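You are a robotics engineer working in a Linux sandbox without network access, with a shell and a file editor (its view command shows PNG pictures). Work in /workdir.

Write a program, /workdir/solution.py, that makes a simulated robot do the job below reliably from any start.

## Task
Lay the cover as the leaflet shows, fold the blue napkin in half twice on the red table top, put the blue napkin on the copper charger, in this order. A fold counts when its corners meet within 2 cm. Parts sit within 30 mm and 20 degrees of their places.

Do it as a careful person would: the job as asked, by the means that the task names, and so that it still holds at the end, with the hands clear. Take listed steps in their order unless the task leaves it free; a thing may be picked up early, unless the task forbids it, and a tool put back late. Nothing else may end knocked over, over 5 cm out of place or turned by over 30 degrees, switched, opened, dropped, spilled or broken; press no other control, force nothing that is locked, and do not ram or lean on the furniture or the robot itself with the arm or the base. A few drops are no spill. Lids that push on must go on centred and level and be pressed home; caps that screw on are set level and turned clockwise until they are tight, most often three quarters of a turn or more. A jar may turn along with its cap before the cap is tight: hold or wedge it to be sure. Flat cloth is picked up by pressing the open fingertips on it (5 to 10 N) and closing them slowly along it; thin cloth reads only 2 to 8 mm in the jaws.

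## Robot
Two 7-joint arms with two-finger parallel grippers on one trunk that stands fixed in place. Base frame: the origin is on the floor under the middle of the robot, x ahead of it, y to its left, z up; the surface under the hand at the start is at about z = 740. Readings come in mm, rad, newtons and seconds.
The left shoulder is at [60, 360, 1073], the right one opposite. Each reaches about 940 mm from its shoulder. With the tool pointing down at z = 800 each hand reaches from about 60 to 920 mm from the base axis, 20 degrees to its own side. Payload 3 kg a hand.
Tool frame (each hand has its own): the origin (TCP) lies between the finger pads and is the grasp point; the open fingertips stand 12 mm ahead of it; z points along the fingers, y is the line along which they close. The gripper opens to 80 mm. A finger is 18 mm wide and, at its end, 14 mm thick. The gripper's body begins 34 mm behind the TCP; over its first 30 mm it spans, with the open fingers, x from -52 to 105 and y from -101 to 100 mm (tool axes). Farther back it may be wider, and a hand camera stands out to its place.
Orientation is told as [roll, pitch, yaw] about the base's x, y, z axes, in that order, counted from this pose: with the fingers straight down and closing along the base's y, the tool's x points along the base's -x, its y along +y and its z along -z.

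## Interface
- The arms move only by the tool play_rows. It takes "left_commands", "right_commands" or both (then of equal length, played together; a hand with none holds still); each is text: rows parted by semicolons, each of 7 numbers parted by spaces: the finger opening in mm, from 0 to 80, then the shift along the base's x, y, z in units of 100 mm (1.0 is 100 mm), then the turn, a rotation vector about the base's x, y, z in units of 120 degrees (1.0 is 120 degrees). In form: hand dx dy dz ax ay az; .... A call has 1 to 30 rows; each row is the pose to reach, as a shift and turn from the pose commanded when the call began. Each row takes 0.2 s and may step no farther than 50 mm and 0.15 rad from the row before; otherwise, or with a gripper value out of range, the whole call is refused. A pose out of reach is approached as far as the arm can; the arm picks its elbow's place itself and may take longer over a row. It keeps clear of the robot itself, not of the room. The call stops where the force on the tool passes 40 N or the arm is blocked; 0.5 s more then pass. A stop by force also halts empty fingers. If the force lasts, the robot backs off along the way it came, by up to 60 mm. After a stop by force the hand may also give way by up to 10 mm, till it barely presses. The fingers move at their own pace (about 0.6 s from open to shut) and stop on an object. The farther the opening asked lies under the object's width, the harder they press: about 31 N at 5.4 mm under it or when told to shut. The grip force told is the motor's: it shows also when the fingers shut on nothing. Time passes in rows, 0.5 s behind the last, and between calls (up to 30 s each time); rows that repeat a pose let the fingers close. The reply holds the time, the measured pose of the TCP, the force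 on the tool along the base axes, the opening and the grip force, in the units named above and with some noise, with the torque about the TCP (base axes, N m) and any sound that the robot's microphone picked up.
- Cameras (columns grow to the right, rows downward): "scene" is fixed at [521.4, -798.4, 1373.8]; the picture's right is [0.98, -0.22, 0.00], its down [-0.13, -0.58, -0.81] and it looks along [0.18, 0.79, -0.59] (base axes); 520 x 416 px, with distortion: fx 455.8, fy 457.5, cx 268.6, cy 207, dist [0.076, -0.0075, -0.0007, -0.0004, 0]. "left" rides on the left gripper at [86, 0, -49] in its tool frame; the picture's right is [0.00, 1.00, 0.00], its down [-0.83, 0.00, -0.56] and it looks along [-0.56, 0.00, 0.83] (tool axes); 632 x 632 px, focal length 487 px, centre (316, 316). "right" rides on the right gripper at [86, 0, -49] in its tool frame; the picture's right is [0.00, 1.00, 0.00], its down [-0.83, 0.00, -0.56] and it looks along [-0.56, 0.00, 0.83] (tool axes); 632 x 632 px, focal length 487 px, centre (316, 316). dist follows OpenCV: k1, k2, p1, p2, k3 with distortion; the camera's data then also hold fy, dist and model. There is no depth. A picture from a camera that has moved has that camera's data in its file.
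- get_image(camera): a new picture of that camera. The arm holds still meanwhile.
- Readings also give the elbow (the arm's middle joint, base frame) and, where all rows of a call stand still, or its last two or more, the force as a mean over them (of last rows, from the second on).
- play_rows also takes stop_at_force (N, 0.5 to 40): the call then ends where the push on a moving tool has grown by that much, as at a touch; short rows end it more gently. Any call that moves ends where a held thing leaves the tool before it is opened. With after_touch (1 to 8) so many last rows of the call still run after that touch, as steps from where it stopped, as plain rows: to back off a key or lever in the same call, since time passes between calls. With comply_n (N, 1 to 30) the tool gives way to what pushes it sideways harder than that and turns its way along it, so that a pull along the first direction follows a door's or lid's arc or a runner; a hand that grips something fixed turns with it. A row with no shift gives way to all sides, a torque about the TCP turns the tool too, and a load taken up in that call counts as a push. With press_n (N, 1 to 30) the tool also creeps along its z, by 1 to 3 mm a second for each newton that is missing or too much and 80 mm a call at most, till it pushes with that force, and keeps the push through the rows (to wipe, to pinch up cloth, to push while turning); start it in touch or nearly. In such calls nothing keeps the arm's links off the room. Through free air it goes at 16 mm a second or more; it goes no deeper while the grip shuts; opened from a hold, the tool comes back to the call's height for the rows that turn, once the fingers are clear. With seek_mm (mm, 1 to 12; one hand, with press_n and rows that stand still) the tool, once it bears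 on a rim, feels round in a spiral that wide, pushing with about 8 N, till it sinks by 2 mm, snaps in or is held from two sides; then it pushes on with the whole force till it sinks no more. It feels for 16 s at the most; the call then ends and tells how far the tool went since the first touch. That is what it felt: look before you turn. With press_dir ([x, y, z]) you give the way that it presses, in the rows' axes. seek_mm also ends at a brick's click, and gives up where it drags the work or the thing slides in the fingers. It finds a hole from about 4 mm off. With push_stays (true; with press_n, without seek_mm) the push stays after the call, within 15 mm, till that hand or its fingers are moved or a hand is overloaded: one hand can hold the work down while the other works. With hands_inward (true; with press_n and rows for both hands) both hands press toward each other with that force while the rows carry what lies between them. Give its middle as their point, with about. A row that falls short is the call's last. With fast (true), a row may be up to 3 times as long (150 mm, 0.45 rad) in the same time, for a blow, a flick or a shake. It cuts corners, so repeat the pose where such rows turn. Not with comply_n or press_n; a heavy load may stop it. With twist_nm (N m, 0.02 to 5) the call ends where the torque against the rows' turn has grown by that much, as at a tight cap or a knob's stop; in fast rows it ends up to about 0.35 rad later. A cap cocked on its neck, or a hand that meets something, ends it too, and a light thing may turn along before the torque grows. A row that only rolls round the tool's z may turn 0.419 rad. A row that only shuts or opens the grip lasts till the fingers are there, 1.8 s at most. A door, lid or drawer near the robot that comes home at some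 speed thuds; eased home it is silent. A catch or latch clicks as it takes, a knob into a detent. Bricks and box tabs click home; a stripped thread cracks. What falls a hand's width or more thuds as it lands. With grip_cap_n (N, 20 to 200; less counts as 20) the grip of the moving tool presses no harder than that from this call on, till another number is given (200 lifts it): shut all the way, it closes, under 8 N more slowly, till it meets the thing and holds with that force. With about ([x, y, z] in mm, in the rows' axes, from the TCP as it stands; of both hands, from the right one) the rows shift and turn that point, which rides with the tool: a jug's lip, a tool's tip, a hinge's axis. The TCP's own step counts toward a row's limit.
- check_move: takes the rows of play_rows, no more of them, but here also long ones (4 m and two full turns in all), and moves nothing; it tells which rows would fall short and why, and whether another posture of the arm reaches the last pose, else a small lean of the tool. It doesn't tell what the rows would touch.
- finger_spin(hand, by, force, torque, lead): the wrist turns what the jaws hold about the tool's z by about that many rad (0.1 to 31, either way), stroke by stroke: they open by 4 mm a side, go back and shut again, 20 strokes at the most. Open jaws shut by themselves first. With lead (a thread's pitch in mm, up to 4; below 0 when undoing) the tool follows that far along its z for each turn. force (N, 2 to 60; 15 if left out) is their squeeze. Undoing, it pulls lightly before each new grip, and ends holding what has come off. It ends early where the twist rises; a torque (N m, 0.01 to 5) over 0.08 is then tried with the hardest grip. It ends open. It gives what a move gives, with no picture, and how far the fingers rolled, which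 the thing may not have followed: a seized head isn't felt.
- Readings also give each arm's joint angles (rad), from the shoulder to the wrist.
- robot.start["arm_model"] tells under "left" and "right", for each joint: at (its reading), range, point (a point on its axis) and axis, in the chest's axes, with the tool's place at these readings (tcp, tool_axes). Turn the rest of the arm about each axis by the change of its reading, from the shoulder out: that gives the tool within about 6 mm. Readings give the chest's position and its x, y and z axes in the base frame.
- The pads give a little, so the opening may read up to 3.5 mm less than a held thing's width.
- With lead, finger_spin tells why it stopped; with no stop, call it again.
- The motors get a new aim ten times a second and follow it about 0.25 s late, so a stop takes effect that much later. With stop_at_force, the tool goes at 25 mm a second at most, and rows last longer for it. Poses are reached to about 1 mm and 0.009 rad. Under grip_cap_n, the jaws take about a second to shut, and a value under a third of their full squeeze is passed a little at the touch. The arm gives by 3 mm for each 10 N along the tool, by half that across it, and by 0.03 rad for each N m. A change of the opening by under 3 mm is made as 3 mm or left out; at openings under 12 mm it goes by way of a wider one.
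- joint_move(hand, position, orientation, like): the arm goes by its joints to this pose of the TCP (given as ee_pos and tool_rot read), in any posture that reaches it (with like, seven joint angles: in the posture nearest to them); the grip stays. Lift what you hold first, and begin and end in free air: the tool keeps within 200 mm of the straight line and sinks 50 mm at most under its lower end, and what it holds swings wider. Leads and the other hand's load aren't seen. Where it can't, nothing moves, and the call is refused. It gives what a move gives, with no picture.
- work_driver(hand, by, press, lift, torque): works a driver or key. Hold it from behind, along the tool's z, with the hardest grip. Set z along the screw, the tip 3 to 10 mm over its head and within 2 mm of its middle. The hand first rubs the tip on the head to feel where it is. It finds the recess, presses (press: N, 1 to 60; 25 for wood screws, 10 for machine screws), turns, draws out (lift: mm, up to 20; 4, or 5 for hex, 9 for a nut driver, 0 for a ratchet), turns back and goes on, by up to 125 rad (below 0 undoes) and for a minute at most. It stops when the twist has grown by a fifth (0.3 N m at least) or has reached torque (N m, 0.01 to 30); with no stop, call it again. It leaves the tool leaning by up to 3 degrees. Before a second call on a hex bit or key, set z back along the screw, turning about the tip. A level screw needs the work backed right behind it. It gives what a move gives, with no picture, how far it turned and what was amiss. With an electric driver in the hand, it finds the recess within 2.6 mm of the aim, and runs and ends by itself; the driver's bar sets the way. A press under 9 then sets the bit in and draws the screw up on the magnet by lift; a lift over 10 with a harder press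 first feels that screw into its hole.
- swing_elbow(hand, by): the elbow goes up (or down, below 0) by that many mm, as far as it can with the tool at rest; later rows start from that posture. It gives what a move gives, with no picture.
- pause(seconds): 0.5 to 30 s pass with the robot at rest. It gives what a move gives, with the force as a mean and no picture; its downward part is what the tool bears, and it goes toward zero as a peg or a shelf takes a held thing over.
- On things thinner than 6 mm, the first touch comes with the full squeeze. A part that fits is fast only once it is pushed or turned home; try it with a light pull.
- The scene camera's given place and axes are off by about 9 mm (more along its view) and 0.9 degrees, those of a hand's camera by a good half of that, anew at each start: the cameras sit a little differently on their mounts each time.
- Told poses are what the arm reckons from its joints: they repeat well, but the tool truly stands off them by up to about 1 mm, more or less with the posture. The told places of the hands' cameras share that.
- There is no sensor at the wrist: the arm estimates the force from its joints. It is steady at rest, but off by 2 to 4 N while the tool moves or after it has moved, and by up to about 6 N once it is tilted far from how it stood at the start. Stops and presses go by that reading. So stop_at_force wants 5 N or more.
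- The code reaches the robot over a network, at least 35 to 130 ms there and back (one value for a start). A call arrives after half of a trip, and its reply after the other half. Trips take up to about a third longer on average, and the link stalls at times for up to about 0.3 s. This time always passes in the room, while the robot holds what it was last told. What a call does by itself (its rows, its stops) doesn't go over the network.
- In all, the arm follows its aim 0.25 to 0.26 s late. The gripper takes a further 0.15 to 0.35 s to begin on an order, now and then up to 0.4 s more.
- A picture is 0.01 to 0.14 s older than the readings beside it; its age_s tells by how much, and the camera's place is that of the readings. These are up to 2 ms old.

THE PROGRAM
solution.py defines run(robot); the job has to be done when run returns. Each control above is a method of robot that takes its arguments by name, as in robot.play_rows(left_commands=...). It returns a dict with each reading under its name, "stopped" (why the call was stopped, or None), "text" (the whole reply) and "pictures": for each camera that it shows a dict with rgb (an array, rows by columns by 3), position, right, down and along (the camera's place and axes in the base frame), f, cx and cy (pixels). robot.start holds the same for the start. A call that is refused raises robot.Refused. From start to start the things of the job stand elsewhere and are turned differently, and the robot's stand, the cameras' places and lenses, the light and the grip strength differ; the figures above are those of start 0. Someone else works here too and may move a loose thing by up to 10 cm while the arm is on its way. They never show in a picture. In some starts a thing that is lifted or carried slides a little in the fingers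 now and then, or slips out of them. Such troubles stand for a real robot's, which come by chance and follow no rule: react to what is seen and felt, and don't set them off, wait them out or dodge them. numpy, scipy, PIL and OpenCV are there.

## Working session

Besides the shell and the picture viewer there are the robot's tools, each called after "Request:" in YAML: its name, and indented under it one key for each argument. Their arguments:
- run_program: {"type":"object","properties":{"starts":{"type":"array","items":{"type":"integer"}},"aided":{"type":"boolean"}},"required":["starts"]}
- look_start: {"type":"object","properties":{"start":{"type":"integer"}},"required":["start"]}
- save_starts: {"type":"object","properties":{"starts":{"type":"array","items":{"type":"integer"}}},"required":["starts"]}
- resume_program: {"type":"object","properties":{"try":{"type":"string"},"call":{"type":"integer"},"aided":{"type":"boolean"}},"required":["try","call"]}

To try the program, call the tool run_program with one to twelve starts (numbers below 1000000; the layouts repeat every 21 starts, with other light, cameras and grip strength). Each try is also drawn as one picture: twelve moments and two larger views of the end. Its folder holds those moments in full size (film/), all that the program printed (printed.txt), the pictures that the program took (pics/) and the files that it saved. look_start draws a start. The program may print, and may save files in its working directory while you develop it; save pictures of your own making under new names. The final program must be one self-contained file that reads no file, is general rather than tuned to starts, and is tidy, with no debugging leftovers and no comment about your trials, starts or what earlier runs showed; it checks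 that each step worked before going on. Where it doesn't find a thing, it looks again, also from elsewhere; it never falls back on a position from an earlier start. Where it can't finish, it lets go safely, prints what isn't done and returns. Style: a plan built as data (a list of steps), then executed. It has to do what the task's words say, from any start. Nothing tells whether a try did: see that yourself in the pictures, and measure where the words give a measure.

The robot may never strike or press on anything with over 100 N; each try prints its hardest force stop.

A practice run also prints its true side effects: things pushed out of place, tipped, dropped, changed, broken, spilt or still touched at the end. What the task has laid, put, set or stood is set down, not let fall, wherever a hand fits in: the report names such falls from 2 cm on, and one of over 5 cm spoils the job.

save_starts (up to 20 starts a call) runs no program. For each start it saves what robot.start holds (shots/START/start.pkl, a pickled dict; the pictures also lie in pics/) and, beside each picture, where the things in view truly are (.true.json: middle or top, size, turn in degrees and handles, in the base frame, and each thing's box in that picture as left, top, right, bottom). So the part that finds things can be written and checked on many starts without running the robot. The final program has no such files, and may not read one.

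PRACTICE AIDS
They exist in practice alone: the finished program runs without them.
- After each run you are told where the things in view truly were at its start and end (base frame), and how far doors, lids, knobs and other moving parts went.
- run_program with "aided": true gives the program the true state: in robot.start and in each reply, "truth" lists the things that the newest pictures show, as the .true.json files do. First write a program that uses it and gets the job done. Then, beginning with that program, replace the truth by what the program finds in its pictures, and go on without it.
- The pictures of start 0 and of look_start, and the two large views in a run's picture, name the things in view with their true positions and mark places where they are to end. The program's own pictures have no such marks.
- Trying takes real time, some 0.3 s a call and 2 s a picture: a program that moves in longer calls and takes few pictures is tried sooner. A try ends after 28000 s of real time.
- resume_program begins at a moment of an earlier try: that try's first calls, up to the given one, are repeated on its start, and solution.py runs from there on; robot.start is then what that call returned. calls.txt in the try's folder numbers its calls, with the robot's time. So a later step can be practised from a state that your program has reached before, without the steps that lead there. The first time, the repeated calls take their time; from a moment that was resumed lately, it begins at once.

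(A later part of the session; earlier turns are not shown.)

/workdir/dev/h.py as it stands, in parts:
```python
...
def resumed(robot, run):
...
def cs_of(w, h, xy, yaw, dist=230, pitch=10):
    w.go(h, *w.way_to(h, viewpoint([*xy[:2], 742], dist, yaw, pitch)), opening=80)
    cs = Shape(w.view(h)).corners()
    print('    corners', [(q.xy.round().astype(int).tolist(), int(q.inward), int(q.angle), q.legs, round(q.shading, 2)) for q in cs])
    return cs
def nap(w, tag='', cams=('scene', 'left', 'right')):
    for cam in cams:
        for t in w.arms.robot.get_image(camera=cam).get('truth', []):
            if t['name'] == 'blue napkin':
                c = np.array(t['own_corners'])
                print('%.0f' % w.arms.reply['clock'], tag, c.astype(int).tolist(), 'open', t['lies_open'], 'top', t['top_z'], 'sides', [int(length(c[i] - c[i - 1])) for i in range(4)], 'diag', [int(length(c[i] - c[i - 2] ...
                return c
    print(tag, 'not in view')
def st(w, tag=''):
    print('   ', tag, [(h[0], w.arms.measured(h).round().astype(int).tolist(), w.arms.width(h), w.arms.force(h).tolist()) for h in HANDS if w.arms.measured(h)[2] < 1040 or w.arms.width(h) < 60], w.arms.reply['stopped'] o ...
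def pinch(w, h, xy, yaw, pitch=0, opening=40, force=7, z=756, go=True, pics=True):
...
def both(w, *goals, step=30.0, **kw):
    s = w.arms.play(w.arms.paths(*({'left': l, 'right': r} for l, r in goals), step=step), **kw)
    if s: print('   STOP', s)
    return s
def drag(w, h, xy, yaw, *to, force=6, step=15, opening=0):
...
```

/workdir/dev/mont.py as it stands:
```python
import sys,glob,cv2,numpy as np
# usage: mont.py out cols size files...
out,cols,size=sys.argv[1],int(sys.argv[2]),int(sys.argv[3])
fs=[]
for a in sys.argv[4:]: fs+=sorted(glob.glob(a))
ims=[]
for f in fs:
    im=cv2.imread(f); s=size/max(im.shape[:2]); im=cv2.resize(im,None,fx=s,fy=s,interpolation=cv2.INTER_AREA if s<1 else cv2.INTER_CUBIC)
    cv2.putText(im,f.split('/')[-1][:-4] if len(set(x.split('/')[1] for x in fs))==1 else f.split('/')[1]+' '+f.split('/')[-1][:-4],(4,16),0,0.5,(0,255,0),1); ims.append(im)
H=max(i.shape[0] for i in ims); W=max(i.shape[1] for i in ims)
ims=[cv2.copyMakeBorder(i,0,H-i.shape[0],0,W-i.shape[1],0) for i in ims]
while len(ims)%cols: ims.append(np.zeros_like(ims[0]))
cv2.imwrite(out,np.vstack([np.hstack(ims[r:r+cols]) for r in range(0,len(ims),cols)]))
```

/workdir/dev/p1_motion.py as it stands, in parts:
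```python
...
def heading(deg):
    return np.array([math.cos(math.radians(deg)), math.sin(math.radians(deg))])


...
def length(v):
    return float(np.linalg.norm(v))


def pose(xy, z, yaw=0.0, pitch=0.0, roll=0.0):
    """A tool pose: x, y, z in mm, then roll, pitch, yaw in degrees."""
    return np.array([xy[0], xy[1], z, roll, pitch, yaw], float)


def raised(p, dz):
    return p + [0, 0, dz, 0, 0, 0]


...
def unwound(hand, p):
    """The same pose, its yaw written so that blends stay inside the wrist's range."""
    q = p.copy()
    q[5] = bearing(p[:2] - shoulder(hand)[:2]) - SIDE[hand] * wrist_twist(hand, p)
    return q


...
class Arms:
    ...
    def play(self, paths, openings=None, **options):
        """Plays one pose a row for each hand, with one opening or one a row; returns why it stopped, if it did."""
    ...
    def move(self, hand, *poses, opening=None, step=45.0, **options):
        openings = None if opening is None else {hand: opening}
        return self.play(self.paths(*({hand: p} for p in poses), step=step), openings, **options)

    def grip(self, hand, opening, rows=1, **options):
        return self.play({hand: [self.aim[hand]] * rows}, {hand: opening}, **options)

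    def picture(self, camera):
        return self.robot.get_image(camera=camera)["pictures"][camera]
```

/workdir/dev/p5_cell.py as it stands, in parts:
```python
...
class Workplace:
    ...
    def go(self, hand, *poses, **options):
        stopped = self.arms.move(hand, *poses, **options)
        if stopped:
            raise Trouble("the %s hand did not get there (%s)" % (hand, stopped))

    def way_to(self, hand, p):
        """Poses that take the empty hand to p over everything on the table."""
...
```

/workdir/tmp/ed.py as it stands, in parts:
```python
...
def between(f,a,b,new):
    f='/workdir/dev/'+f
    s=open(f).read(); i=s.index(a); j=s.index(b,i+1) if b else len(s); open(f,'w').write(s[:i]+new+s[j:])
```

```bash
cd /workdir/dev && cat p4_table.py p5_cell.py
```

```text
# ---------------------------------------------------------------- room on the table

MAP_LOW, MAP_HIGH, CELL = np.array([250.0, -900.0]), np.array([1300.0, 900.0]), 2.5
LEAFLET_HEIGHT, LEAFLET_LEAN = 275.0, 25.0
Grasp = namedtuple("Grasp", "cost pose opening")
Transfer = namedtuple("Transfer", "cost hand pick place goal")
Pull = namedtuple("Pull", "cost hand start end")
PULL_OPENING = 50.0


def dense(outline):
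    return np.vstack([np.linspace(a, b, 1 + int(length(b - a) / 8), endpoint=False)
                      for a, b in zip(outline, np.roll(outline, -1, axis=0))])


@functools.lru_cache(maxsize=None)
def gripper_points(opening):
    """Points on the undersides of the fingers and of the hand, in the tool's frame."""
    def slab(xs, ys, z):
        return [(x, y, z) for x in xs for y in ys]

    fingers = []
    for z, thick in ((TIP, 14), (-4, 16), (-20, 23)):
        for side in (-1, 1):
            fingers += slab((-9, 0, 9), side * (opening / 2 + np.linspace(0, thick, 3)), z)
    body = slab(np.linspace(-32, 32, 5), np.linspace(-101, 101, 13), -34)
    body += slab((-52,), np.linspace(-40, 40, 5), -38)
    body += slab(np.linspace(45, 105, 5), (-20, 0, 20), -34) + slab((105,), (-20, 0, 20), -70)
    body += slab((-52, 35), np.linspace(-101, 101, 7), -100)
    for z in (-160, -260):
        body += [(x, y, z) for x, y in circle((0, 0), 60, 12)]
    return np.array(fingers, float), np.array(body, float)


def cells_of(xy):
    cells = np.rint((np.asarray(xy)[..., :2] - MAP_LOW) / CELL).astype(int)
    return np.clip(cells, 0, ((MAP_HIGH - MAP_LOW) / CELL).astype(int) - 1)


def grown(mask, margin):
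    return morph(mask, cv2.MORPH_DILATE, 2 * round(margin / CELL) + 1)


class Table:
    """What the pictures have shown of the table: bare top, leaflet, napkin, charger and parts."""

    def __init__(self):
        size = ((MAP_HIGH - MAP_LOW) / CELL).astype(int)
        self.points = MAP_LOW + CELL * np.moveaxis(np.indices(size), 0, 2)
        self.seen, self.bare, self.cloth = (np.zeros(size, bool) for _ in range(3))
        self.charger = None
        self.spots = {}
        self.ahead = 0.0
        self.edge = None

    def note(self, view):
        pixels = view.project(with_z(self.points, TABLE_Z)).astype(np.float32)
        near = np.linalg.norm(self.points - view.at[:2], axis=2) < 1.6 * (view.at[2] - TABLE_Z)
        seen = view.clear(pixels) & near

        def drawn(mask):
            return cv2.remap(mask.astype(np.uint8), pixels, None, cv2.INTER_NEAREST) > 0

        bare = morph(drawn(~view.off_table()) & seen, cv2.MORPH_OPEN, 3)
        self.cloth |= morph(drawn(cloth_mask(view)) & seen & ~self.bare, cv2.MORPH_OPEN, 9)
        self.cloth &= ~bare
        self.bare |= bare
        self.seen |= seen

    def find_edge(self):
        """The near edge of the top; the cover is laid square to it."""
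        first = self.bare.argmax(axis=0)
        columns = np.arange(len(first))
        sure = self.bare.any(axis=0) & self.seen[first - 4, columns]
        points = self.points[first, columns][sure]
        points = points[(points[:, 0] < self.charger[0]) & (np.abs(points[:, 1] - self.charger[1]) < 400)]
        if len(points) < 60:
            return False
        fit = optimize.least_squares(lambda e: points[:, 0] - e[0] - e[1] * (points[:, 1] - self.charger[1]),
                                     [np.median(points[:, 0]), 0.0], loss="cauchy", f_scale=2.0)
        self.ahead = -math.degrees(math.atan(fit.x[1]))
        self.edge = fit.x[0] - self.charger[0]
        return True

    def from_charger(self, ahead, left):
        return placed([ahead, left], Spot(self.charger, self.ahead))

    def on_top(self, xy, inset):
        """Whether points lie that far inside the part of the top that was seen."""
        top = np.zeros(self.bare.shape, np.uint8)
        cv2.fillConvexPoly(top, cv2.convexHull(cv2.findNonZero(morph(self.bare, cv2.MORPH_OPEN, 9).view(np.uint8))), 1)
        return CELL * ndimage.distance_transform_edt(top)[tuple(np.moveaxis(cells_of(xy), -1, 0))] >= inset

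    def footprint(self, outline):
        mask = np.zeros(self.bare.shape, np.uint8)
        cv2.fillPoly(mask, [cells_of(outline)[:, ::-1].astype(np.int32)], 1)
        return mask > 0

    def fixtures(self, margin, cloth_height):
        """Heights above the top of the leaflet, the charger and the napkin."""
        behind = self.points[..., 0] > self.charger[0] + CHARGER_RADIUS + 40
        unknown = ~self.bare & behind
        for name, spot in self.spots.items():
            unknown &= ~grown(self.footprint(placed(PARTS[name].outline, spot)), 5)
        leaflet = grown(morph(unknown, cv2.MORPH_OPEN, 25), margin + 2)
        depth = CELL * np.cumsum(leaflet, axis=0)
        heights = np.minimum(depth / math.tan(math.radians(LEAFLET_LEAN)), LEAFLET_HEIGHT)
        radius = np.linalg.norm(self.points - self.charger, axis=2)
        charger = np.interp(radius, [100 - margin, 112 - margin, 135 - margin, CHARGER_RADIUS + margin],
                            [5, 10, 15, 15], right=0)
        return np.maximum.reduce([heights, charger, cloth_height * grown(self.cloth, margin)])

    def with_parts(self, heights, spots, margin):
        for name, spot in spots.items():
            heights = np.maximum(heights, PARTS[name].height * grown(
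                self.footprint(placed(PARTS[name].outline, spot)), margin))
        return heights

    def heights(self, margin, without=(), cloth_height=60.0):
        others = {n: s for n, s in self.spots.items() if n not in without}
        return self.with_parts(self.fixtures(margin, cloth_height), others, margin)


def headroom(heights, points):
    """How far the lowest of these points stays above what stands under it."""
    return float((points[:, 2] - TABLE_Z - heights[tuple(cells_of(points).T)]).min())


def carried(points, p):
    return p[:3] + points @ tool_axes(p).T


def hand_fits(heights, p, opening):
    fingers, body = gripper_points(opening)
    return headroom(heights, carried(fingers, p)) > -1.0 and headroom(heights, carried(body, p)) > 2.5


def hand_points(opening):
    return np.vstack(gripper_points(opening))


def path_headroom(heights, points, poses):
    """The least headroom of points of the tool along a path through these poses."""
    steps = [np.linspace(a, b, 2 + int(max(length((b - a)[:3]) / 12, np.abs(b - a)[3:].max() / 5)))
             for a, b in zip(poses, poses[1:])]
    return min(headroom(heights, carried(points, p)) for p in np.vstack(steps))


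class Planner:
    """Chooses how a part gets from where it is to its place."""

    MARGINS = ((12.0, 0.0), (7.0, 12.0), (3.0, 40.0))       # mm kept from other things, and its cost
    PITCHES = (0, -10, 10, -15, -20, 20, -25, -30, 30, 38, 45)

    def __init__(self, table):
        self.table = table
        self.fixtures = [table.fixtures(margin, cloth_height=35.0) for margin, _ in self.MARGINS]

    def maps(self, spots, name):
        others = {n: s for n, s in spots.items() if n != name}
        return [self.table.with_parts(fixed, others, margin) for fixed, (margin, _) in zip(self.fixtures, self.MARGINS)]

    def holds(self, name, picking):
        """Ways to hold a part: (how it sits in the fingers, turn of the hand on it, roll, cost)."""
        symmetry = PARTS[name].symmetry
        for pitch in self.PITCHES:
            if symmetry == 0:
                yield from (((pitch, 0, 0), turn, 0, abs(pitch)) for turn in range(0, 360, 15))
                continue
            skews = (0, -15, 15, -28, 28) if picking else (0,)
            rolls = (0, -7, 7, -13, 13, -18, 18)[:1 if not picking else 3 if symmetry == 360 else 7]
            for along in (0, -18, 12) if symmetry == 360 else (0,):
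                for turn in range(0, 360, 180 if symmetry == 360 else 90):
                    seat = (pitch, along, turn % symmetry)
                    cost = abs(pitch) + abs(along)
                    yield from ((seat, turn + skew, roll, cost + 2.5 * abs(roll) + 2 * abs(skew))
                                for skew in skews for roll in rolls)

    def grasps(self, name, spot, hand, maps, picking):
        """The cheapest feasible grasp for each way the part can sit in the fingers."""
        part, best = PARTS[name], {}
        if length(spot.xy - shoulder(hand)[:2]) > 910:
            return best
        rooms = [i for i, heights in enumerate(maps)
                 if picking or headroom(heights, with_z(placed(dense(part.outline), spot), TABLE_Z)) >= 0]
        for seat, turn, roll, cost in sorted(self.holds(name, picking), key=lambda hold: hold[3]) if rooms else ():
            if seat in best and best[seat].cost < cost:
                continue
            p = unwound(hand, pose(placed([seat[1], 0], spot), part.grip_z, spot.yaw + turn, seat[0], roll))
            if not reachable(hand, raised(p, 3.0)):
                continue
            cost += 0.6 * max(0.0, stretch(hand, p) - 685) + 0.06 * abs(wrist_twist(hand, p) - 20)
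            skew = abs(wrap(turn, 90)) if part.symmetry else 0
            span = part.width + (45 if part.symmetry == 90 else 18) * math.sin(math.radians(skew))
            for room in rooms:
                for slack, dear in ((26, 0), (14, 8)) if picking and not roll else ((14, 0),):
                    opening = min(80.0, span + slack)
                    q = raised(p, max(0.0, TABLE_Z + 1.2 - carried(gripper_points(opening)[0], p)[:, 2].min()))
                    total = cost + dear + self.MARGINS[room][1]
                    if (seat not in best or total < best[seat].cost) and hand_fits(maps[room], q, opening):
                        best[seat] = Grasp(total, q, opening)
        return best

    def picks(self, name, spots):
        maps = self.maps(spots, name)
        return {hand: self.grasps(name, spots[name], hand, maps, True) for hand in HANDS}

    def direct(self, name, picks, goal, maps):
        """The cheapest single pick and place, or None."""
        options = []
        for hand in HANDS:
            places = self.grasps(name, goal, hand, maps, False) if picks[hand] else {}
            options += [Transfer(picks[hand][s].cost + places[s].cost + 40, hand, picks[hand][s], places[s], goal)
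                        for s in places if s in picks[hand]]
        return min(options, key=lambda t: t.cost, default=None)

    def free_spots(self, name, maps, start, goal):
        """Roomy spots on the top, those least out of the way first."""
        grid = self.table.points[::8, ::8].reshape(-1, 2)
        grid = grid[self.table.on_top(grid, 55) & (grid[:, 0] < 880)]
        yaws = {0: (0,), 90: (start.yaw, goal.yaw), 360: goal.yaw + np.arange(-90, 61, 30)}
        spots = [Spot(xy, yaw) for xy in grid for yaw in yaws[PARTS[name].symmetry]
                 if length(xy - start.xy) > 40 and length(xy - goal.xy) > 60]
        outline = dense(PARTS[name].outline)
        spots = [s for s in spots if headroom(maps[0], with_z(placed(outline, s), TABLE_Z)) >= 0]
        inside = self.table.on_top(np.array([placed(outline, s) for s in spots]), 30).all(axis=1)
        return sorted((s for s, ok in zip(spots, inside) if ok),
                      key=lambda s: length(s.xy - start.xy) + length(s.xy - goal.xy) + abs(s.xy[0] - 650))

    def by_way_of(self, name, spots, picks, goal, candidates, enough):
        """Pairs of transfers through the first few candidate spots that serve, the cheapest first."""
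        maps, pairs = self.maps(spots, name), []
        for spot in candidates[:80]:
            first = self.direct(name, picks, spot, maps)
            second = first and self.direct(name, self.picks(name, {**spots, name: spot}), goal, maps)
            if second:
                pairs.append([first, second])
            if len(pairs) == enough:
                break
        return sorted(pairs, key=total_cost)

    def route(self, name, goal, spots):
        """One transfer, or two by way of a spot that both grasps can serve; None if there is no way."""
        maps, picks = self.maps(spots, name), self.picks(name, spots)
        givers = [hand for hand in HANDS if picks[hand]]
        takers = [hand for hand in HANDS if self.grasps(name, goal, hand, maps, False)]
        if not givers or not takers:
            return self.pull(name, spots, maps) if takers and PARTS[name].symmetry == 360 else None
        single = self.direct(name, picks, goal, maps)
        options = [[single]] if single else []
        if single is None or single.cost > 120:
            between = [s for s in self.free_spots(name, maps, spots[name], goal)
                       if all(min(length(s.xy - shoulder(h)[:2]) for h in hands) < 785 for hands in (givers, takers))]
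            options += self.by_way_of(name, spots, picks, goal, between, 6)
        return min(options, key=total_cost, default=None)

    def pull(self, name, spots, maps):
        """Cutlery beyond the reach of a level grasp is drawn nearer with two fingertips."""
        spot, outline = spots[name], dense(PARTS[name].outline)
        hand = min(HANDS, key=lambda h: length(spot.xy - shoulder(h)[:2]))
        inward = max((spot.yaw + 90, spot.yaw - 90), key=lambda a: heading(a) @ (shoulder(hand)[:2] - spot.xy))
        for distance, pitch, skew in itertools.product((85, 70, 55, 40, 25), (20, 30, 38, 45), (0, -12, 12)):
            line = [Spot(spot.xy + d * heading(inward), spot.yaw) for d in np.linspace(0, distance, 6)]
            start, end = (unwound(hand, pose(spot.xy + d * heading(inward), TABLE_Z, inward + skew, pitch))
                          for d in (-30, distance - 8))
            lift = TABLE_Z + 1.5 - carried(gripper_points(PULL_OPENING)[0], start)[:, 2].min()
            start, end = raised(start, lift), raised(end, lift)
            if (all(reachable(hand, p) and hand_fits(maps[1], p, PULL_OPENING) for p in np.linspace(start, end, 6))
                    and all(headroom(maps[2], with_z(placed(outline, s), TABLE_Z)) >= 0 for s in line[1:])
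                    and any(self.picks(name, {**spots, name: line[-1]}).values())):
                return [Pull(200.0, hand, start, end)]
        return None

    def next_move(self, name, goals, later):
        """(part, transfer) that brings this part nearer its place. Parts that come later go aside
        first where they are in its way, or where it would shut them in."""
        spots = self.table.spots
        later = [n for n in later if n in spots]
        legs = self.route(name, goals[name], spots)
        if legs:
            for other in later:
                if not any(self.picks(other, {**spots, name: goals[name]}).values()):
                    transfer = self.set_aside(other, goals)
                    if transfer:
                        return other, transfer
            return name, legs[0]
        for away in [(n,) for n in later] + list(itertools.combinations(later, 2)):
            if self.route(name, goals[name], {n: s for n, s in spots.items() if n not in away}):
                for other in away:
                    transfer = self.set_aside(other, goals)
                    if transfer:
                        return other, transfer
        raise Trouble("no way to bring the %s to its place" % name)

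    def set_aside(self, name, goals):
        """A transfer to a spot clear of the other parts and of their places, or None."""
        spots = self.table.spots
        maps, picks = self.maps(spots, name), self.picks(name, spots)
        givers = [hand for hand in HANDS if picks[hand]]
        gap = 135 if PARTS[name].height > 45 else 60
        wanted = np.vstack([placed(dense(PARTS[n].outline), s)
                            for n, s in [*goals.items(), *spots.items()] if n != name])
        clear = [s for s in (self.free_spots(name, maps, spots[name], goals[name]) if givers else ())
                 if np.linalg.norm(wanted - s.xy, axis=1).min() > gap
                 and min(length(s.xy - shoulder(hand)[:2]) for hand in givers) < 790]
        transfers = (self.direct(name, picks, spot, maps) for spot in clear[:80])
        return min(itertools.islice(filter(None, transfers), 6), key=lambda t: t.cost, default=None)


def total_cost(transfers):
    return sum(transfer.cost for transfer in transfers)


# ---------------------------------------------------------------- looking and getting about

TRAVEL_Z = 880.0
REST = {hand: pose((430, 430 * SIDE[hand]), 1050) for hand in HANDS}
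# Views of the charger: distance, yaw against the arm's direction, offset of the point looked at.
RIM_VIEWS = ((380, 35, 0), (470, 0, 0), (200, 0, 130), (380, -30, 0), (340, -70, 0), (220, -60, 130))
# Points to look at, ahead of and left of the charger.
OVERVIEW = ((110, 500), (110, 260), (130, 20), (130, -220))
SEARCH = [(ahead, left) for ahead in (220, 60, -100) for left in range(-360, 760, 180)]


class Workplace:
    """The arms, their cameras and what they have shown of the table."""

    def __init__(self, robot):
        self.arms, self.table = Arms(robot), Table()
        self.mounts = {hand: NO_MOUNT_ERROR for hand in HANDS}

    def view(self, hand):
        return View(self.arms.picture(hand), self.mounts[hand])

    def go(self, hand, *poses, **options):
        stopped = self.arms.move(hand, *poses, **options)
        if stopped:
            raise Trouble("the %s hand did not get there (%s)" % (hand, stopped))

    def way_to(self, hand, p):
        """Poses that take the empty hand to p over everything on the table."""
        here, p = self.arms.aim[hand], unwound(hand, p)
        ends = [at_height(q, max(q[2], TRAVEL_Z)) for q in (here, p)]
        if self.table.edge is not None:
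            heights, points = self.table.heights(8.0), hand_points(80.0)
            if path_headroom(heights, points, drawn_in(hand, ends)) < 10:
                inside = [q - [max(0.0, q[0] - self.table.charger[0] - 30), 0, -40, 0, 0, 0] for q in ends]
                ends = [ends[0], *inside, ends[1]]
        return drawn_in(hand, [here, *ends, p])[1:] or [p]

    def travel(self, hand, p, opening=80.0):
        self.rest(OTHER[hand])
        self.go(hand, *self.way_to(hand, p), opening=opening)

    def rest(self, *hands):
        for hand in hands:
            if not self.arms.arrived(hand, REST[hand], 10.0):
                self.go(hand, *self.way_to(hand, REST[hand]))

    def vantage(self, hand, target, distance, yaw, pitches):
        """A safe pose within reach from which the hand's camera looks at the target, or None."""
        heights = None if self.table.edge is None else self.table.heights(15.0)
        for pitch in pitches:
            p = unwound(hand, viewpoint(target, distance, yaw, pitch))
            room = math.inf if heights is None else headroom(heights, carried(hand_points(80.0), p))
            if stretch(hand, p) < ARM_REACH - 8 and reachable(hand, p) and room > 20 and p[2] > TABLE_Z + 90:
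                return p
        return None

    def look_at(self, xy, distance, hand=None, swing=0.0, pitches=(15, 0, -12, -22)):
        """A view of that point of the table, by the nearer hand unless one is named."""
        for h in [hand] if hand else sorted(HANDS, key=lambda h: length(xy - shoulder(h)[:2])):
            yaw = swing + 0.6 * bearing(xy - shoulder(h)[:2])
            p = self.vantage(h, with_z(xy, TABLE_Z), distance, yaw, pitches)
            if p is not None:
                self.travel(h, p)
                return self.view(h)
        return None

    def take_stock(self, view):
        """Enters all that a view shows; returns the names of the parts found in it."""
        self.table.note(view)
        found = set()
        for name in PARTS:
            spot = find_part(view, name)
            if spot is not None:
                self.table.spots[name] = spot
                found.add(name)
            elif name in self.table.spots and not still_there(view, name, self.table.spots[name]):
                del self.table.spots[name]
        return found

    def find_charger(self):
        searches = [lambda h=h: self.view(h) for h in HANDS[::-1]]
        searches += [lambda y=y: self.look_at(np.array([650.0, y]), 480) for y in (-150, 150, -400, 400)]
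        for search in searches:
            view = search()
            found = view and find_charger(view)
            if found:
                return found[0]
        raise Trouble("the charger is not to be seen")

    def calibrate(self, hand, centre):
        """Finds how this hand's camera sits on its mount; returns the charger's middle and the views."""
        outward, views = bearing(centre - shoulder(hand)[:2]), []
        for distance, swing, offset in RIM_VIEWS:
            yaw = outward + SIDE[hand] * swing
            p = self.vantage(hand, with_z(centre - offset * heading(yaw), CHARGER_RIM_Z), distance, yaw,
                             (15, 0, -12, -22) if distance > 400 else (0, -12, -22))
            if p is not None:
                self.travel(hand, p)
                views.append(self.view(hand))
                found = None if offset else find_charger(views[-1])
                centre = found[0] if found else centre
        for _ in range(2):
            sightings = [(view, rim_pixels(view, centre)) for view in views]
            sightings = [(view, rim) for view, rim in sightings if len(rim) >= 25]
            if len(sightings) < 3:
                raise Trouble("too few views of the charger's rim")
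            mount, centre, misfit = fit_mount(sightings, centre)
            views = [view.remount(mount) for view in views]
        if misfit > 1.5:
            raise Trouble("the views of the charger's rim disagree")
        self.mounts[hand] = mount
        return centre, views

    def survey(self):
        centre, centres = self.find_charger(), []
        for hand in HANDS[::-1]:
            centre, views = self.calibrate(hand, centre)
            centres.append(centre)
            for view in views:
                self.table.note(view)
        self.table.charger = np.mean(centres, axis=0)
        for point in OVERVIEW:
            view = self.look_at(self.table.from_charger(*point), 480)
            if view:
                self.take_stock(view)
        if not self.table.find_edge():
            raise Trouble("the table's edge is not to be seen")
        for name in PARTS:
            if name not in self.table.spots:
                self.search(name, self.hint())

    def search(self, name, near):
        """Looks the table over for a part, beginning near that point."""
        points = sorted((self.table.from_charger(*point) for point in SEARCH), key=lambda xy: length(xy - near))
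        for xy in [near] + points:
            view = self.look_at(xy, 380)
            if view and name in self.take_stock(view):
                return
        raise Trouble("the %s is not to be seen" % name)

    def hint(self):
        """The middle of a small patch of the top that is neither bare nor accounted for."""
        table = self.table
        odd = table.seen & ~table.bare & (table.heights(10.0) <= 0) & table.on_top(table.points, 20)
        labels, count = ndimage.label(morph(odd, cv2.MORPH_OPEN, 5))
        if count == 0:
            return table.charger
        return table.points[labels == np.argmax(np.bincount(labels.ravel())[1:]) + 1].mean(axis=0)
```

```bash
cd /workdir/dev && cat p6_cover.py p7_cloth.py h.py e7.py e11.py; cat ../tmp/cl.py
```

```text
# ---------------------------------------------------------------- laying the cover

# The leaflet's steps in their order: each part's place ahead of and left of the charger's middle.
COVER = {"fork": (-20, 184), "spoon": (-20, -189), "glass": (149, -140),
         "favour box": (159, 129), "tea light": (194, 0)}
PLACE_WITHIN, TURN_WITHIN = 11.0, 7.0
HOVER = 65.0


class Cover:
    """Brings the loose parts to their places round the charger."""

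    def __init__(self, place):
        self.place, self.arms, self.table = place, place.arms, place.table

    def goals(self):
        return {name: Spot(self.table.from_charger(*at), self.table.ahead) for name, at in COVER.items()}

    def in_place(self, name, slack=1.0):
        spot, goal, symmetry = self.table.spots[name], self.goals()[name], PARTS[name].symmetry
        turn = abs(wrap(spot.yaw - goal.yaw, symmetry)) if symmetry else 0.0
        return length(spot.xy - goal.xy) <= slack * PLACE_WITHIN and turn <= slack * TURN_WITHIN

    def inspect(self, name, hand=None, near=None):
        """Looks closely at a part, and for it if it is not where it was."""
        near = self.table.spots[name].xy if near is None and name in self.table.spots else near
        if near is None:
            near = self.place.hint()
        for distance, swing in ((310, 0), (350, 50), (350, -50)):
            view = self.place.look_at(near, distance, hand, swing, pitches=(10, 0, 20, -12, -22))
            if view and name in self.place.take_stock(view):
                if length(self.table.spots[name].xy - near) < 40:
                    return
                near = self.table.spots[name].xy
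        self.place.search(name, near)

    def lay(self, name):
        later = list(COVER)[list(COVER).index(name) + 1:]
        for missing in [n for n in COVER if n not in self.table.spots and (n == name or n in later)]:
            self.inspect(missing)
        looked, moves = None, 0
        for _ in range(30):
            if name not in self.table.spots:
                self.inspect(name)
            if self.in_place(name, slack=1.0 if moves < 5 else 2.0):
                return
            mover, transfer = Planner(self.table).next_move(name, self.goals(), later)
            near = self.table.spots[mover].xy
            if looked == (mover, transfer.hand):
                moves += 1
                near = (self.pull if isinstance(transfer, Pull) else self.transfer)(mover, transfer)
            self.inspect(mover, transfer.hand, near)
            looked = mover, transfer.hand
        raise Trouble("the %s does not stay in its place" % name)

    def pull(self, name, pull):
        """Draws cutlery nearer; returns where it is to be looked for afterwards."""
        hand, start = pull.hand, self.table.spots[name]
        self.place.travel(hand, raised(pull.start, HOVER), PULL_OPENING)
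        if not still_there(self.place.view(hand), name, start):
            return start.xy
        self.arms.move(hand, pull.start, step=5.0, stop_at_force=7.0)
        if self.arms.measured(hand)[2] < pull.start[2] + 3.0:
            self.arms.move(hand, at_height(pull.end, self.arms.aim[hand][2]), step=5.0, stop_at_force=20.0)
        self.arms.move(hand, raised(self.arms.aim[hand], HOVER), step=25.0)
        return self.arms.aim[hand][:2]

    def transfer(self, name, transfer):
        """One pick and place; returns where the part is to be looked for afterwards."""
        hand, start = transfer.hand, self.table.spots[name]
        way = self.carrying_way(name, transfer)
        self.place.travel(hand, raised(transfer.pick.pose, HOVER), transfer.pick.opening)
        if not still_there(self.place.view(hand), name, start):
            return start.xy
        try:
            self.pick(hand, name, transfer.pick.pose)
            self.place.go(hand, way[0], step=20.0)
            self.check_hold(hand, name)
            self.place.go(hand, *way[1:])
            self.check_hold(hand, name)
            self.set_down(hand, transfer.place.pose)
            self.table.spots[name] = transfer.goal
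        except Trouble as trouble:
            print("moving the %s: %s" % (name, trouble))
            if self.holds(hand, name):
                self.set_down(hand, at_height(self.arms.aim[hand], transfer.place.pose[2]))
        self.arms.grip(hand, min(80.0, max(transfer.place.opening, self.arms.width(hand))))
        here = self.arms.aim[hand]
        self.arms.move(hand, at_height(here, max(here[2], PARTS[name].grip_z + HOVER)), step=25.0)
        return here[:2]

    def holds(self, hand, name):
        return self.arms.opening[hand] == 0 and self.arms.width(hand) > 0.4 * PARTS[name].width

    def check_hold(self, hand, name):
        if not self.holds(hand, name):
            raise Trouble("it is not in the fingers")

    def pick(self, hand, name, p):
        self.arms.move(hand, p, step=5.0, stop_at_force=7.0)
        if self.arms.measured(hand)[2] > p[2] + 3.0:
            raise Trouble("the fingers met something on the way down")
        self.arms.grip(hand, 0.0)
        self.check_hold(hand, name)

    def set_down(self, hand, p):
        """Lowers the held part till the table takes it."""
        for force in (6.0, 9.0):
            self.arms.move(hand, raised(p, -2.0), step=5.0, stop_at_force=force)
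            if self.arms.measured(hand)[2] < p[2] + 3.0:
                return

    def carrying_way(self, name, transfer):
        """The lowest path on which the hand and its load clear everything."""
        hand, pick, place = transfer.hand, transfer.pick.pose, transfer.place.pose
        foot = with_z(placed(dense(PARTS[name].outline), self.table.spots[name]), TABLE_Z)
        load = (foot - pick[:3]) @ tool_axes(pick)
        points = np.vstack([hand_points(PARTS[name].width), load])
        heights = self.table.heights(8.0, without=(name,), cloth_height=55.0)
        for lift in (28, 42, 56, 70, 85, 110, 150):
            ends = raised(pick, lift), raised(place, lift)
            middle = (ends[0] + ends[1]) / 2
            for back in (0, 40, -40, 90):
                way = drawn_in(hand, [ends[0], middle - [back, 0, 0, 0, 0, 0], ends[1]])
                if self.table.on_top(middle[:2] - [back, 0], 50) and path_headroom(heights, points, way) > 10:
                    return way
        return drawn_in(hand, [raised(pick, 120), raised(place, 120)])


# ---------------------------------------------------------------- seeing the napkin

Corner = namedtuple("Corner", "xy inward angle legs shading")
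CLOTH_Z = TABLE_Z + 2.0


class Shape:
    """The napkin's outline on the table as one view shows it."""

    def __init__(self, view, z=CLOTH_Z):
        self.chart = chart = Chart(view, z)
        self.mask = morph(morph(chart.mask(cloth_mask(view)), cv2.MORPH_CLOSE, 5), cv2.MORPH_OPEN, 3)
        outlines = blobs(self.mask, 400)
        if not outlines:
            raise Trouble("the napkin is not to be seen")
        self.area = cv2.contourArea(outlines[0])
        points = ndimage.gaussian_filter1d(chart.place(outlines[0]), 1.0, axis=0, mode="wrap")
        closed = np.vstack([points, points[:1]])
        run = np.concatenate([[0], np.cumsum(np.linalg.norm(np.diff(closed, axis=0), axis=1))])
        self.outline = np.stack([np.interp(np.arange(0, run[-1], 1.0), run, c) for c in closed.T], axis=1)
        self.real = chart.value(morph(chart.seen, cv2.MORPH_ERODE, 9), self.outline) > 0.5
        self.whole = bool(self.real.all())

    def stretch_of(self, start, way, count):
        return self.outline[(start + way * np.arange(4, count)) % len(self.outline)]

    def leg(self, start, way):
        """The straight run of the outline that leaves a point: its length, a point on it, its direction."""
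        best = None
        for count in (16, 22, 30, 40, 55, 75):
            if not self.real[(start + way * np.arange(count)) % len(self.outline)].all():
                break
            points = self.stretch_of(start, way, count)
            middle = points.mean(axis=0)
            along, across = np.linalg.svd(points - middle, full_matrices=False)[2]
            if np.abs((points - middle) @ across).max() > 1.3:
                break
            best = count, middle, along * np.sign(along @ (points[-1] - points[0]))
        return best

    def corners(self):
        """Points where two straight runs of the outline meet at roughly a right angle."""
        ahead, behind = (np.roll(self.outline, k, axis=0) - self.outline for k in (-14, 14))
        sharp = (ahead * behind).sum(axis=1) / np.linalg.norm(ahead, axis=1) / np.linalg.norm(behind, axis=1)
        peaks = (sharp == ndimage.maximum_filter1d(sharp, 21, mode="wrap")) & (sharp > -0.62)
        light, found = np.log(self.chart.draw(self.chart.view.light) + 4), []
        for i in np.flatnonzero(peaks):
            legs = [self.leg(i, way) for way in (1, -1)]
            if not all(legs):
                continue
            (_, a, u), (_, b, v) = legs
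            angle = abs(wrap(bearing(u) - bearing(v)))
            if not 40 < angle < 130:
                continue
            xy = a + u * np.linalg.solve(np.stack([u, -v], axis=1), b - a)[0]
            inside = np.array([xy + s * u + t * v for s in range(4, 30, 2) for t in range(4, 34 - s, 2)])
            if length(xy - self.outline[i]) < 6 and self.chart.value(self.mask, inside).mean() > 0.9:
                found.append(Corner(xy, bearing(u + v), angle, sorted(leg[0] for leg in legs),
                                    float(self.chart.value(light, inside).std())))
        return found


import pickle
np.set_printoptions(precision=1, suppress=True, linewidth=200)
LAID = {'-170': '015_start13', '-70': '015_start15', '-270': '015_start17'}
def resumed(robot, run):
    w = Workplace(robot)
    d, w.mounts = pickle.load(open('/workdir/runs/%s/laid.pkl' % run, 'rb'))
    vars(w.table).update(d); w.table.spots = {n: Spot(*s) for n, s in w.table.spots.items()}
    play = w.arms.play
    def spy(paths, openings=None, **o):
        s = play(paths, openings, **o)
        if s and 'stop_at_force' not in o:
            print('   STOP', s, [l for l in w.arms.reply['text'].split('\n') if 'reach' in l or 'clear' in l or 'short' in l], {h: (w.arms.measured(h).round().tolist(), p[-1].round().tolist()) for h, p in paths.items()})
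        return s
    w.arms.play = spy
    return w
def cs_of(w, h, xy, yaw, dist=230, pitch=10):
    w.go(h, *w.way_to(h, viewpoint([*xy[:2], 742], dist, yaw, pitch)), opening=80)
    cs = Shape(w.view(h)).corners()
    print('    corners', [(q.xy.round().astype(int).tolist(), int(q.inward), int(q.angle), q.legs, round(q.shading, 2)) for q in cs])
    return cs
def nap(w, tag='', cams=('scene', 'left', 'right')):
    for cam in cams:
        for t in w.arms.robot.get_image(camera=cam).get('truth', []):
            if t['name'] == 'blue napkin':
                c = np.array(t['own_corners'])
                print('%.0f' % w.arms.reply['clock'], tag, c.astype(int).tolist(), 'open', t['lies_open'], 'top', t['top_z'], 'sides', [int(length(c[i] - c[i - 1])) for i in range(4)], 'diag', [int(length(c[i] - c[i - 2])) for i in range(2)], flush=True)
                return c
    print(tag, 'not in view')
def st(w, tag=''):
    print('   ', tag, [(h[0], w.arms.measured(h).round().astype(int).tolist(), w.arms.width(h), w.arms.force(h).tolist()) for h in HANDS if w.arms.measured(h)[2] < 1040 or w.arms.width(h) < 60], w.arms.reply['stopped'] or '', flush=True)
def pinch(w, h, xy, yaw, pitch=0, opening=40, force=7, z=756, go=True, pics=True):
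    g = w.arms
    p = unwound(h, pose(xy, z, yaw, pitch))
    if go: w.go(h, *w.way_to(h, raised(p, 45)), opening=opening)
    g.move(h, p, step=25)
    g.grip(h, opening, rows=4, press_n=force)
    if pics: g.picture(h)
    g.grip(h, 0, rows=2, press_n=force)
    if pics: g.picture(h)
    st(w, 'pinched')
def both(w, *goals, step=30.0, **kw):
    s = w.arms.play(w.arms.paths(*({'left': l, 'right': r} for l, r in goals), step=step), **kw)
    if s: print('   STOP', s)
    return s
def drag(w, h, xy, yaw, *to, force=6, step=15, opening=0):
    g = w.arms
    p = unwound(h, pose(xy, 756, yaw))
    w.go(h, *w.way_to(h, raised(p, 45)), opening=opening)
    g.move(h, p, step=25)
    g.grip(h, opening, rows=3, press_n=force)
    g.move(h, *[pose(t[:2], g.aim[h][2], t[2] if len(t) > 2 else yaw) for t in to], step=step, press_n=force)
    st(w, 'dragged')
    g.move(h, raised(g.aim[h], 40))


def run(robot):
    w = Workplace(robot)
    w.survey()
    c = Cover(w)
    play = w.arms.play
    def spy(paths, openings=None, **o):
        s = play(paths, openings, **o)
        if s and not ('stop_at_force' in o): print('   STOP', w.arms.reply['clock'], s, [(h, w.arms.measured(h).round().tolist(), w.arms.width(h)) for h in paths])
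        return s
    w.arms.play = spy
    tr = c.transfer
    def spy2(name, t):
        a = w.table.spots[name]
        r = tr(name, t)
        print('%.0f %s %s c%d %s->%s' % (w.arms.reply['clock'], name, t.hand, t.cost, np.round([*a.xy, a.yaw]).astype(int).tolist(), np.round([*t.goal.xy, t.goal.yaw]).astype(int).tolist()), flush=True)
        return r
    c.transfer = spy2
    pl = c.pull
    def spy3(name, t):
        print('%.0f pull' % w.arms.reply['clock'], name, w.table.spots[name], t.start.round(), t.end.round()); return pl(name, t)
    c.pull = spy3
    for n in COVER:
        try: c.lay(n)
        except Trouble as e: print('NOT DONE', n, e)
    w.rest(*HANDS)
    robot.get_image(camera='scene')
    import pickle
    pickle.dump((vars(w.table) | {'spots': {n: tuple(s) for n, s in w.table.spots.items()}}, w.mounts), open('laid.pkl', 'wb'))


import os
def run(robot):
    n = int(os.getcwd().split('start')[-1])
    V = {0: (40, 22, 20, 7, 0), 1: (40, 22, 4, 7, 0), 2: (40, 35, 4, 7, 0), 4: (30, 28, 4, 7, 0), 5: (52, 42, 4, 7, 0), 6: (40, 30, 4, 11, 0),
         8: (36, 38, 4, 7, 90), 9: (40, 30, 4, 4, 0)}[n]
    opening, depth, pace, force, axis = V
    w = Workplace(robot); g = w.arms; h = 'right'
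    g.move('left', REST['left'])
    A, inward = np.array([638., 104]), 135
    rng = np.random.default_rng(n); out = []
    def own():
        for t in robot.get_image(camera=h)['truth']:
            if t['name'] == 'blue napkin': return np.array(t['own_corners'][2])
    for k in range(5):
        p = unwound(h, pose(A + depth * heading(inward) + (0, 3, -3, 1.5, -1.5)[k] * heading(inward + 90), 757, inward - axis))
        g.move(h, raised(p, 50), opening=opening); g.move(h, p, step=25)
        g.grip(h, opening, rows=4, press_n=force)
        os_ = [*np.arange(opening - pace, 10, -pace), 0]
        g.play({h: [g.aim[h]] * len(os_)}, {h: os_}, press_n=force)
        w0 = g.width(h)
        if k < 2: g.picture(h)
        g.move(h, raised(g.aim[h], 45)); c = own()
        out.append((w0, g.width(h), (c - g.measured(h)[:3]).round().tolist()))
        g.move(h, raised(p, 2), step=15); g.grip(h, 50); g.move(h, raised(p, 50), opening=0); c = own()
        q = unwound(h, pose(c[:2] + 11 * heading(inward), 757, inward))
        g.move(h, raised(q, 40), q, step=25); g.grip(h, 0, rows=3, press_n=6)
        g.move(h, pose(A + (8 - 3 * k) * heading(inward), g.aim[h][2], inward), step=8, press_n=6)
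        g.move(h, raised(g.aim[h], 50)); A = own()[:2]
    print(V, out)
import sys,glob,json,pickle,time
exec(''.join(open('dev/'+f+'.py').read() for f in ['p1_motion','p2_view','p3_parts','p4_table','p7_cloth']))
from PIL import Image
def pic(f):
    d=json.load(open(f.replace('.png','.json'))); d['rgb']=np.array(Image.open(f).convert('RGB')); return d
def drawn(sh,size=520,extra=()):
    ch=sh.chart; im=np.dstack([ch.draw(ch.view.rgb[...,k]) for k in (2,1,0)]).clip(0,255).astype(np.uint8)
    im[~ch.seen]//=3
    c=(sh.outline.min(0)+sh.outline.max(0))/2; half=max(np.ptp(sh.outline,axis=0).max()/2+25,130); k=size/2/half
    def px(p): q=(c-np.asarray(p)[...,:2])*k+size/2; return np.rint(q[...,::-1]).astype(np.int32)
    g=c-(np.moveaxis(np.indices((size,size)),0,2)-size/2)/k
    uv=ch.view.project(with_z(g,ch.z)).astype(np.float32)
    im=cv2.remap(ch.view.rgb[...,::-1].astype(np.uint8),uv,None,cv2.INTER_LINEAR)
    for q in sh.corners():
        cv2.circle(im,tuple(px(q.xy).tolist()),4,(0,255,255),1); cv2.line(im,tuple(px(q.xy).tolist()),tuple(px(q.xy+20*heading(q.inward)).tolist()),(0,255,255))
        cv2.putText(im,'%d %s %.3f'%(q.angle,q.legs,q.shading),tuple((px(q.xy)+[-50,-8]).tolist()),0,0.4,(255,255,255),1)
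    for p in extra: cv2.drawMarker(im,tuple(px(p).tolist()),(0,255,0),cv2.MARKER_CROSS,9)
    return im
def sheet(ims,cols,out='tmp/a.png'):
    while len(ims)%cols: ims.append(ims[0]*0)
    cv2.imwrite(out,np.vstack([np.hstack(ims[k:k+cols]) for k in range(0,len(ims),cols)]))
if __name__=='__main__' and len(sys.argv)>1:
    ims=[]
    for f in [f for a in sys.argv[2:] for f in sorted(glob.glob(a))]:
        try: sh=Shape(View(pic(f)))
        except Trouble: continue
        if sh.area<12000: continue
        im=drawn(sh,1560//int(sys.argv[1])); cv2.putText(im,f[5:].replace('/pics','')+' %d'%sh.area,(3,12),0,0.4,(0,255,0),1); ims.append(im)
    sheet(ims,int(sys.argv[1]))
```

View /workdir/start0/pics/000_scene.png

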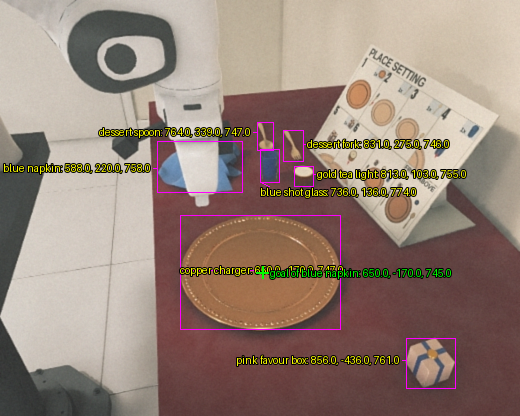

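```bash
cd /workdir && cat dev/e10.py; ls runs/020_start13 runs/020_start13/pics; cat runs/020_start13/printed.txt; cat start0/pics/000_scene.true.json 2>/dev/null | head -c 3000; ls shots | head -30
```

```text
def run(robot):
    w = resumed(robot, '015_start13'); g = w.arms
    drag(w, 'left', np.array([673., 174]) + 13 * heading(172), 172, (730, 170), (765, 215, 200))
    g.move('left', pose(np.array([776, 218]) + 34 * heading(-165), 795, -165), opening=28)
    pinch(w, 'left', np.array([776, 218]) + 34 * heading(-165), -165, opening=28, go=False)
    g.move('left', raised(g.aim['left'], 30), pose((760, 300), 800, 210)); st(w)
    c = nap(w, 'B pinched')
    if c[1][2] < 760: return
    q = min(cs_of(w, 'right', c[2], 120), key=lambda q: length(q.xy - c[2][:2]))
    pinch(w, 'right', q.xy + 32 * heading(q.inward), q.inward, opening=28)
    both(w, (pose((720, 330), 880, 225), pose((640, 110), 860, 135)), (pose((500, 360), 1070, 225), pose((500, 110), 1070, 135)))
    st(w); nap(w, 'up')
    both(w, (pose((500, 365), 1070, 225), pose((500, 105), 1070, 135)))
    st(w); nap(w, 'up')
runs/020_start13:
calls.txt
film
film.png
pics
printed.txt
solution.py

runs/020_start13/pics:
184_left.json
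184_left.png
186_left.json
186_left.png
188_scene.json
188_scene.png
    dragged [('l', [765, 214, 753, 0, 0, -160], 0.0, [-1.1, -2.6, 7.6])] 
    pinched [('l', [745, 209, 753, 0, 0, -165], 0.0, [-1.5, 1.4, 6.9])] 
     [('l', [758, 300, 796, 0, -1, -150], 0.0, [0.6, -1.3, 0.4])] 
266 B pinched [[616, 306, 742], [775, 217, 745], [629, 68, 741], [505, 228, 741]] open 0.39 top 796.0 sides [135, 182, 208, 202] diag [238, 270]
0
1
10
11
12
13
14
15
16
17
18
19
2
3
4
5
6
7
8
9
```

```bash
cd /workdir && python3 - <<'E'
exec(open('tmp/ed.py').read())
between('h.py','def pinch(','def both(','''def pinch(w, h, xy, yaw, pitch=0, opening=40, force=7, z=757, go=True, pics=False, pace=4):
    g = w.arms
    p = unwound(h, pose(xy, z, yaw, pitch))
    if go: w.go(h, *w.way_to(h, raised(p, 45)), opening=opening)
    g.move(h, p, step=25)
    g.grip(h, opening, rows=4, press_n=force)
    if pics: g.picture(h)
    os_ = [*np.arange(opening - pace, 10, -pace), 0]
    g.play({h: [g.aim[h]] * len(os_)}, {h: os_}, press_n=force)
    if pics: g.picture(h)
    st(w, 'pinched')
''')
E
cat tmp/ed.py; grep -n "def " dev/h.py
cat > dev/e10.py <<'E'


def run(robot):
    w = resumed(robot, '015_start13'); g = w.arms
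    drag(w, 'left', np.array([673., 174]) + 13 * heading(172), 172, (730, 170), (765, 215, 200))
    c = nap(w, 'dragged')
    q = min(cs_of(w, 'left', c[1], 200), key=lambda q: length(q.xy - c[1][:2]))
    pinch(w, 'left', q.xy + 28 * heading(q.inward), q.inward, pics=True)
    g.move('left', raised(g.aim['left'], 30), pose((760, 300), 800, 210)); st(w)
    c = nap(w, 'B pinched')
    if c[1][2] < 760: return
    q = min(cs_of(w, 'right', c[2], 120), key=lambda q: length(q.xy - c[2][:2]))
    pinch(w, 'right', q.xy + 28 * heading(q.inward), q.inward)
    both(w, (pose((720, 330), 880, 225), pose((640, 110), 860, 135)), (pose((500, 360), 1070, 225), pose((500, 110), 1070, 135)))
    st(w); nap(w, 'up')
    both(w, (pose((500, 365), 1070, 225), pose((500, 105), 1070, 135)))
    st(w); nap(w, 'up')
E
./mk.sh p1_motion.py p2_view.py p3_parts.py p4_table.py p5_cell.py p6_cover.py p7_cloth.py h.py e10.py
```

```text
def sub(f,a,b):
    f='/workdir/dev/'+f
    s=open(f).read(); assert s.count(a)==1,(f,a,s.count(a)); open(f,'w').write(s.replace(a,b))
def between(f,a,b,new):
    f='/workdir/dev/'+f
    s=open(f).read(); i=s.index(a); j=s.index(b,i+1) if b else len(s); open(f,'w').write(s[:i]+new+s[j:])
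6:def resumed(robot, run):
11:    def spy(paths, openings=None, **o):
18:def cs_of(w, h, xy, yaw, dist=230, pitch=10):
23:def nap(w, tag='', cams=('scene', 'left', 'right')):
31:def st(w, tag=''):
33:def pinch(w, h, xy, yaw, pitch=0, opening=40, force=7, z=757, go=True, pics=False, pace=4):
44:def both(w, *goals, step=30.0, **kw):
48:def drag(w, h, xy, yaw, *to, force=6, step=15, opening=0):
1255 ../solution.py
```

Request:
resume_program:
  try: "runs/015_start13"
  call: 143
  aided: true

```text
start 13: the program ran to its end; ended at 270 s after 16 calls; force stops 0; side effects: none; picture: runs/022_start13/film.png
truly, at the start (base frame, mm): dessert fork middle [850.0, 287.0, 746.0], turned -96.0 degrees; dessert spoon middle [761.0, 247.0, 747.0], turned -101.0 degrees; blue shot glass middle [680.0, 106.0, 774.0], turned -60.0 degrees; pink favour box middle [670.0, -462.0, 761.0], turned -80.0 degrees; gold tea light middle [842.0, -21.0, 755.0], turned -86.0 degrees; blue napkin middle [588.0, 220.0, 758.0], its own corners [[619.0, 304.0, 742.0], [673.0, 174.0, 741.0], [638.0, 104.0, 741.0], [505.0, 228.0, 741.0]], 29% lying open; red table top top [810.0, 0.0, 740.0], turned -90.0 degrees; cover charger top [650.0, -170.0, 745.0], turned -90.0 degrees; copper charger middle [650.0, -170.0, 747.0], turned -90.0 degrees
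truly, at the end (base frame, mm): dessert fork middle [630.0, 12.0, 746.0], turned -2.0 degrees; dessert spoon middle [625.0, -359.0, 747.0], turned 0.0 degrees; blue shot glass middle [796.0, -312.0, 774.0], turned -151.0 degrees; pink favour box middle [809.0, -44.0, 761.0], turned -91.0 degrees; gold tea light middle [843.0, -173.0, 755.0], turned -86.0 degrees; blue napkin middle [615.0, 217.0, 755.0], its own corners [[617.0, 306.0, 742.0], [779.0, 224.0, 744.0], [629.0, 69.0, 741.0], [505.0, 228.0, 741.0]], 39% lying open; red table top top [810.0, 0.0, 740.0], turned -90.0 degrees; cover charger top [650.0, -170.0, 745.0], turned -90.0 degrees; leaflet middle [996.0, 26.0, 873.0], turned -86.0 degrees
    dragged [('l', [765, 214, 753, 0, 0, -160], 0.0, [-1.1, -2.6, 7.6])] 
255 dragged [[616, 306, 742], [778, 218, 741], [631, 73, 741], [505, 228, 741]] open 0.39 top 796.0 sides [135, 184, 206, 199] diag [233, 273]
    corners [([632, 75], 125, 86, [40, 75], 0.02), ([776, 217], -166, 87, [30, 75], 0.03)]
    pinched [('l', [750, 210, 753, 0, 0, -166], 0.0, [-1.0, 0.1, 7.3])] 
     [('l', [759, 300, 796, 0, 0, -150], 0.0, [-0.1, -0.7, -0.1])] 
270 B pinched [[617, 306, 742], [779, 224, 744], [629, 69, 741], [505, 228, 741]] open 0.39 top 795.0 sides [136, 181, 215, 201] diag [237, 274]
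```

```bash
cd /workdir && ls runs/022_start13/pics && cat runs/022_start13/calls.txt | tail -18 | cut -c1-220 && python3 dev/mont.py tmp/a.png 3 520 'runs/022_start13/pics/*.png'
```

```text
181_scene.json
181_scene.png
183_left.json
183_left.png
187_left.json
187_left.png
189_left.json
189_left.png
192_scene.json
192_scene.png
142 240.1 s get_image
143 243.1 s play_rows
144 250.0 s play_rows
145 251.0 s play_rows
146 252.1 s play_rows
147 254.5 s play_rows
148 255.2 s play_rows
149 255.2 s get_image
150 257.0 s play_rows
151 257.0 s get_image
152 258.8 s play_rows
153 259.7 s play_rows
154 261.1 s play_rows
155 261.1 s get_image
156 268.3 s play_rows
157 268.3 s get_image
158 269.7 s play_rows
159 269.7 s get_image
```

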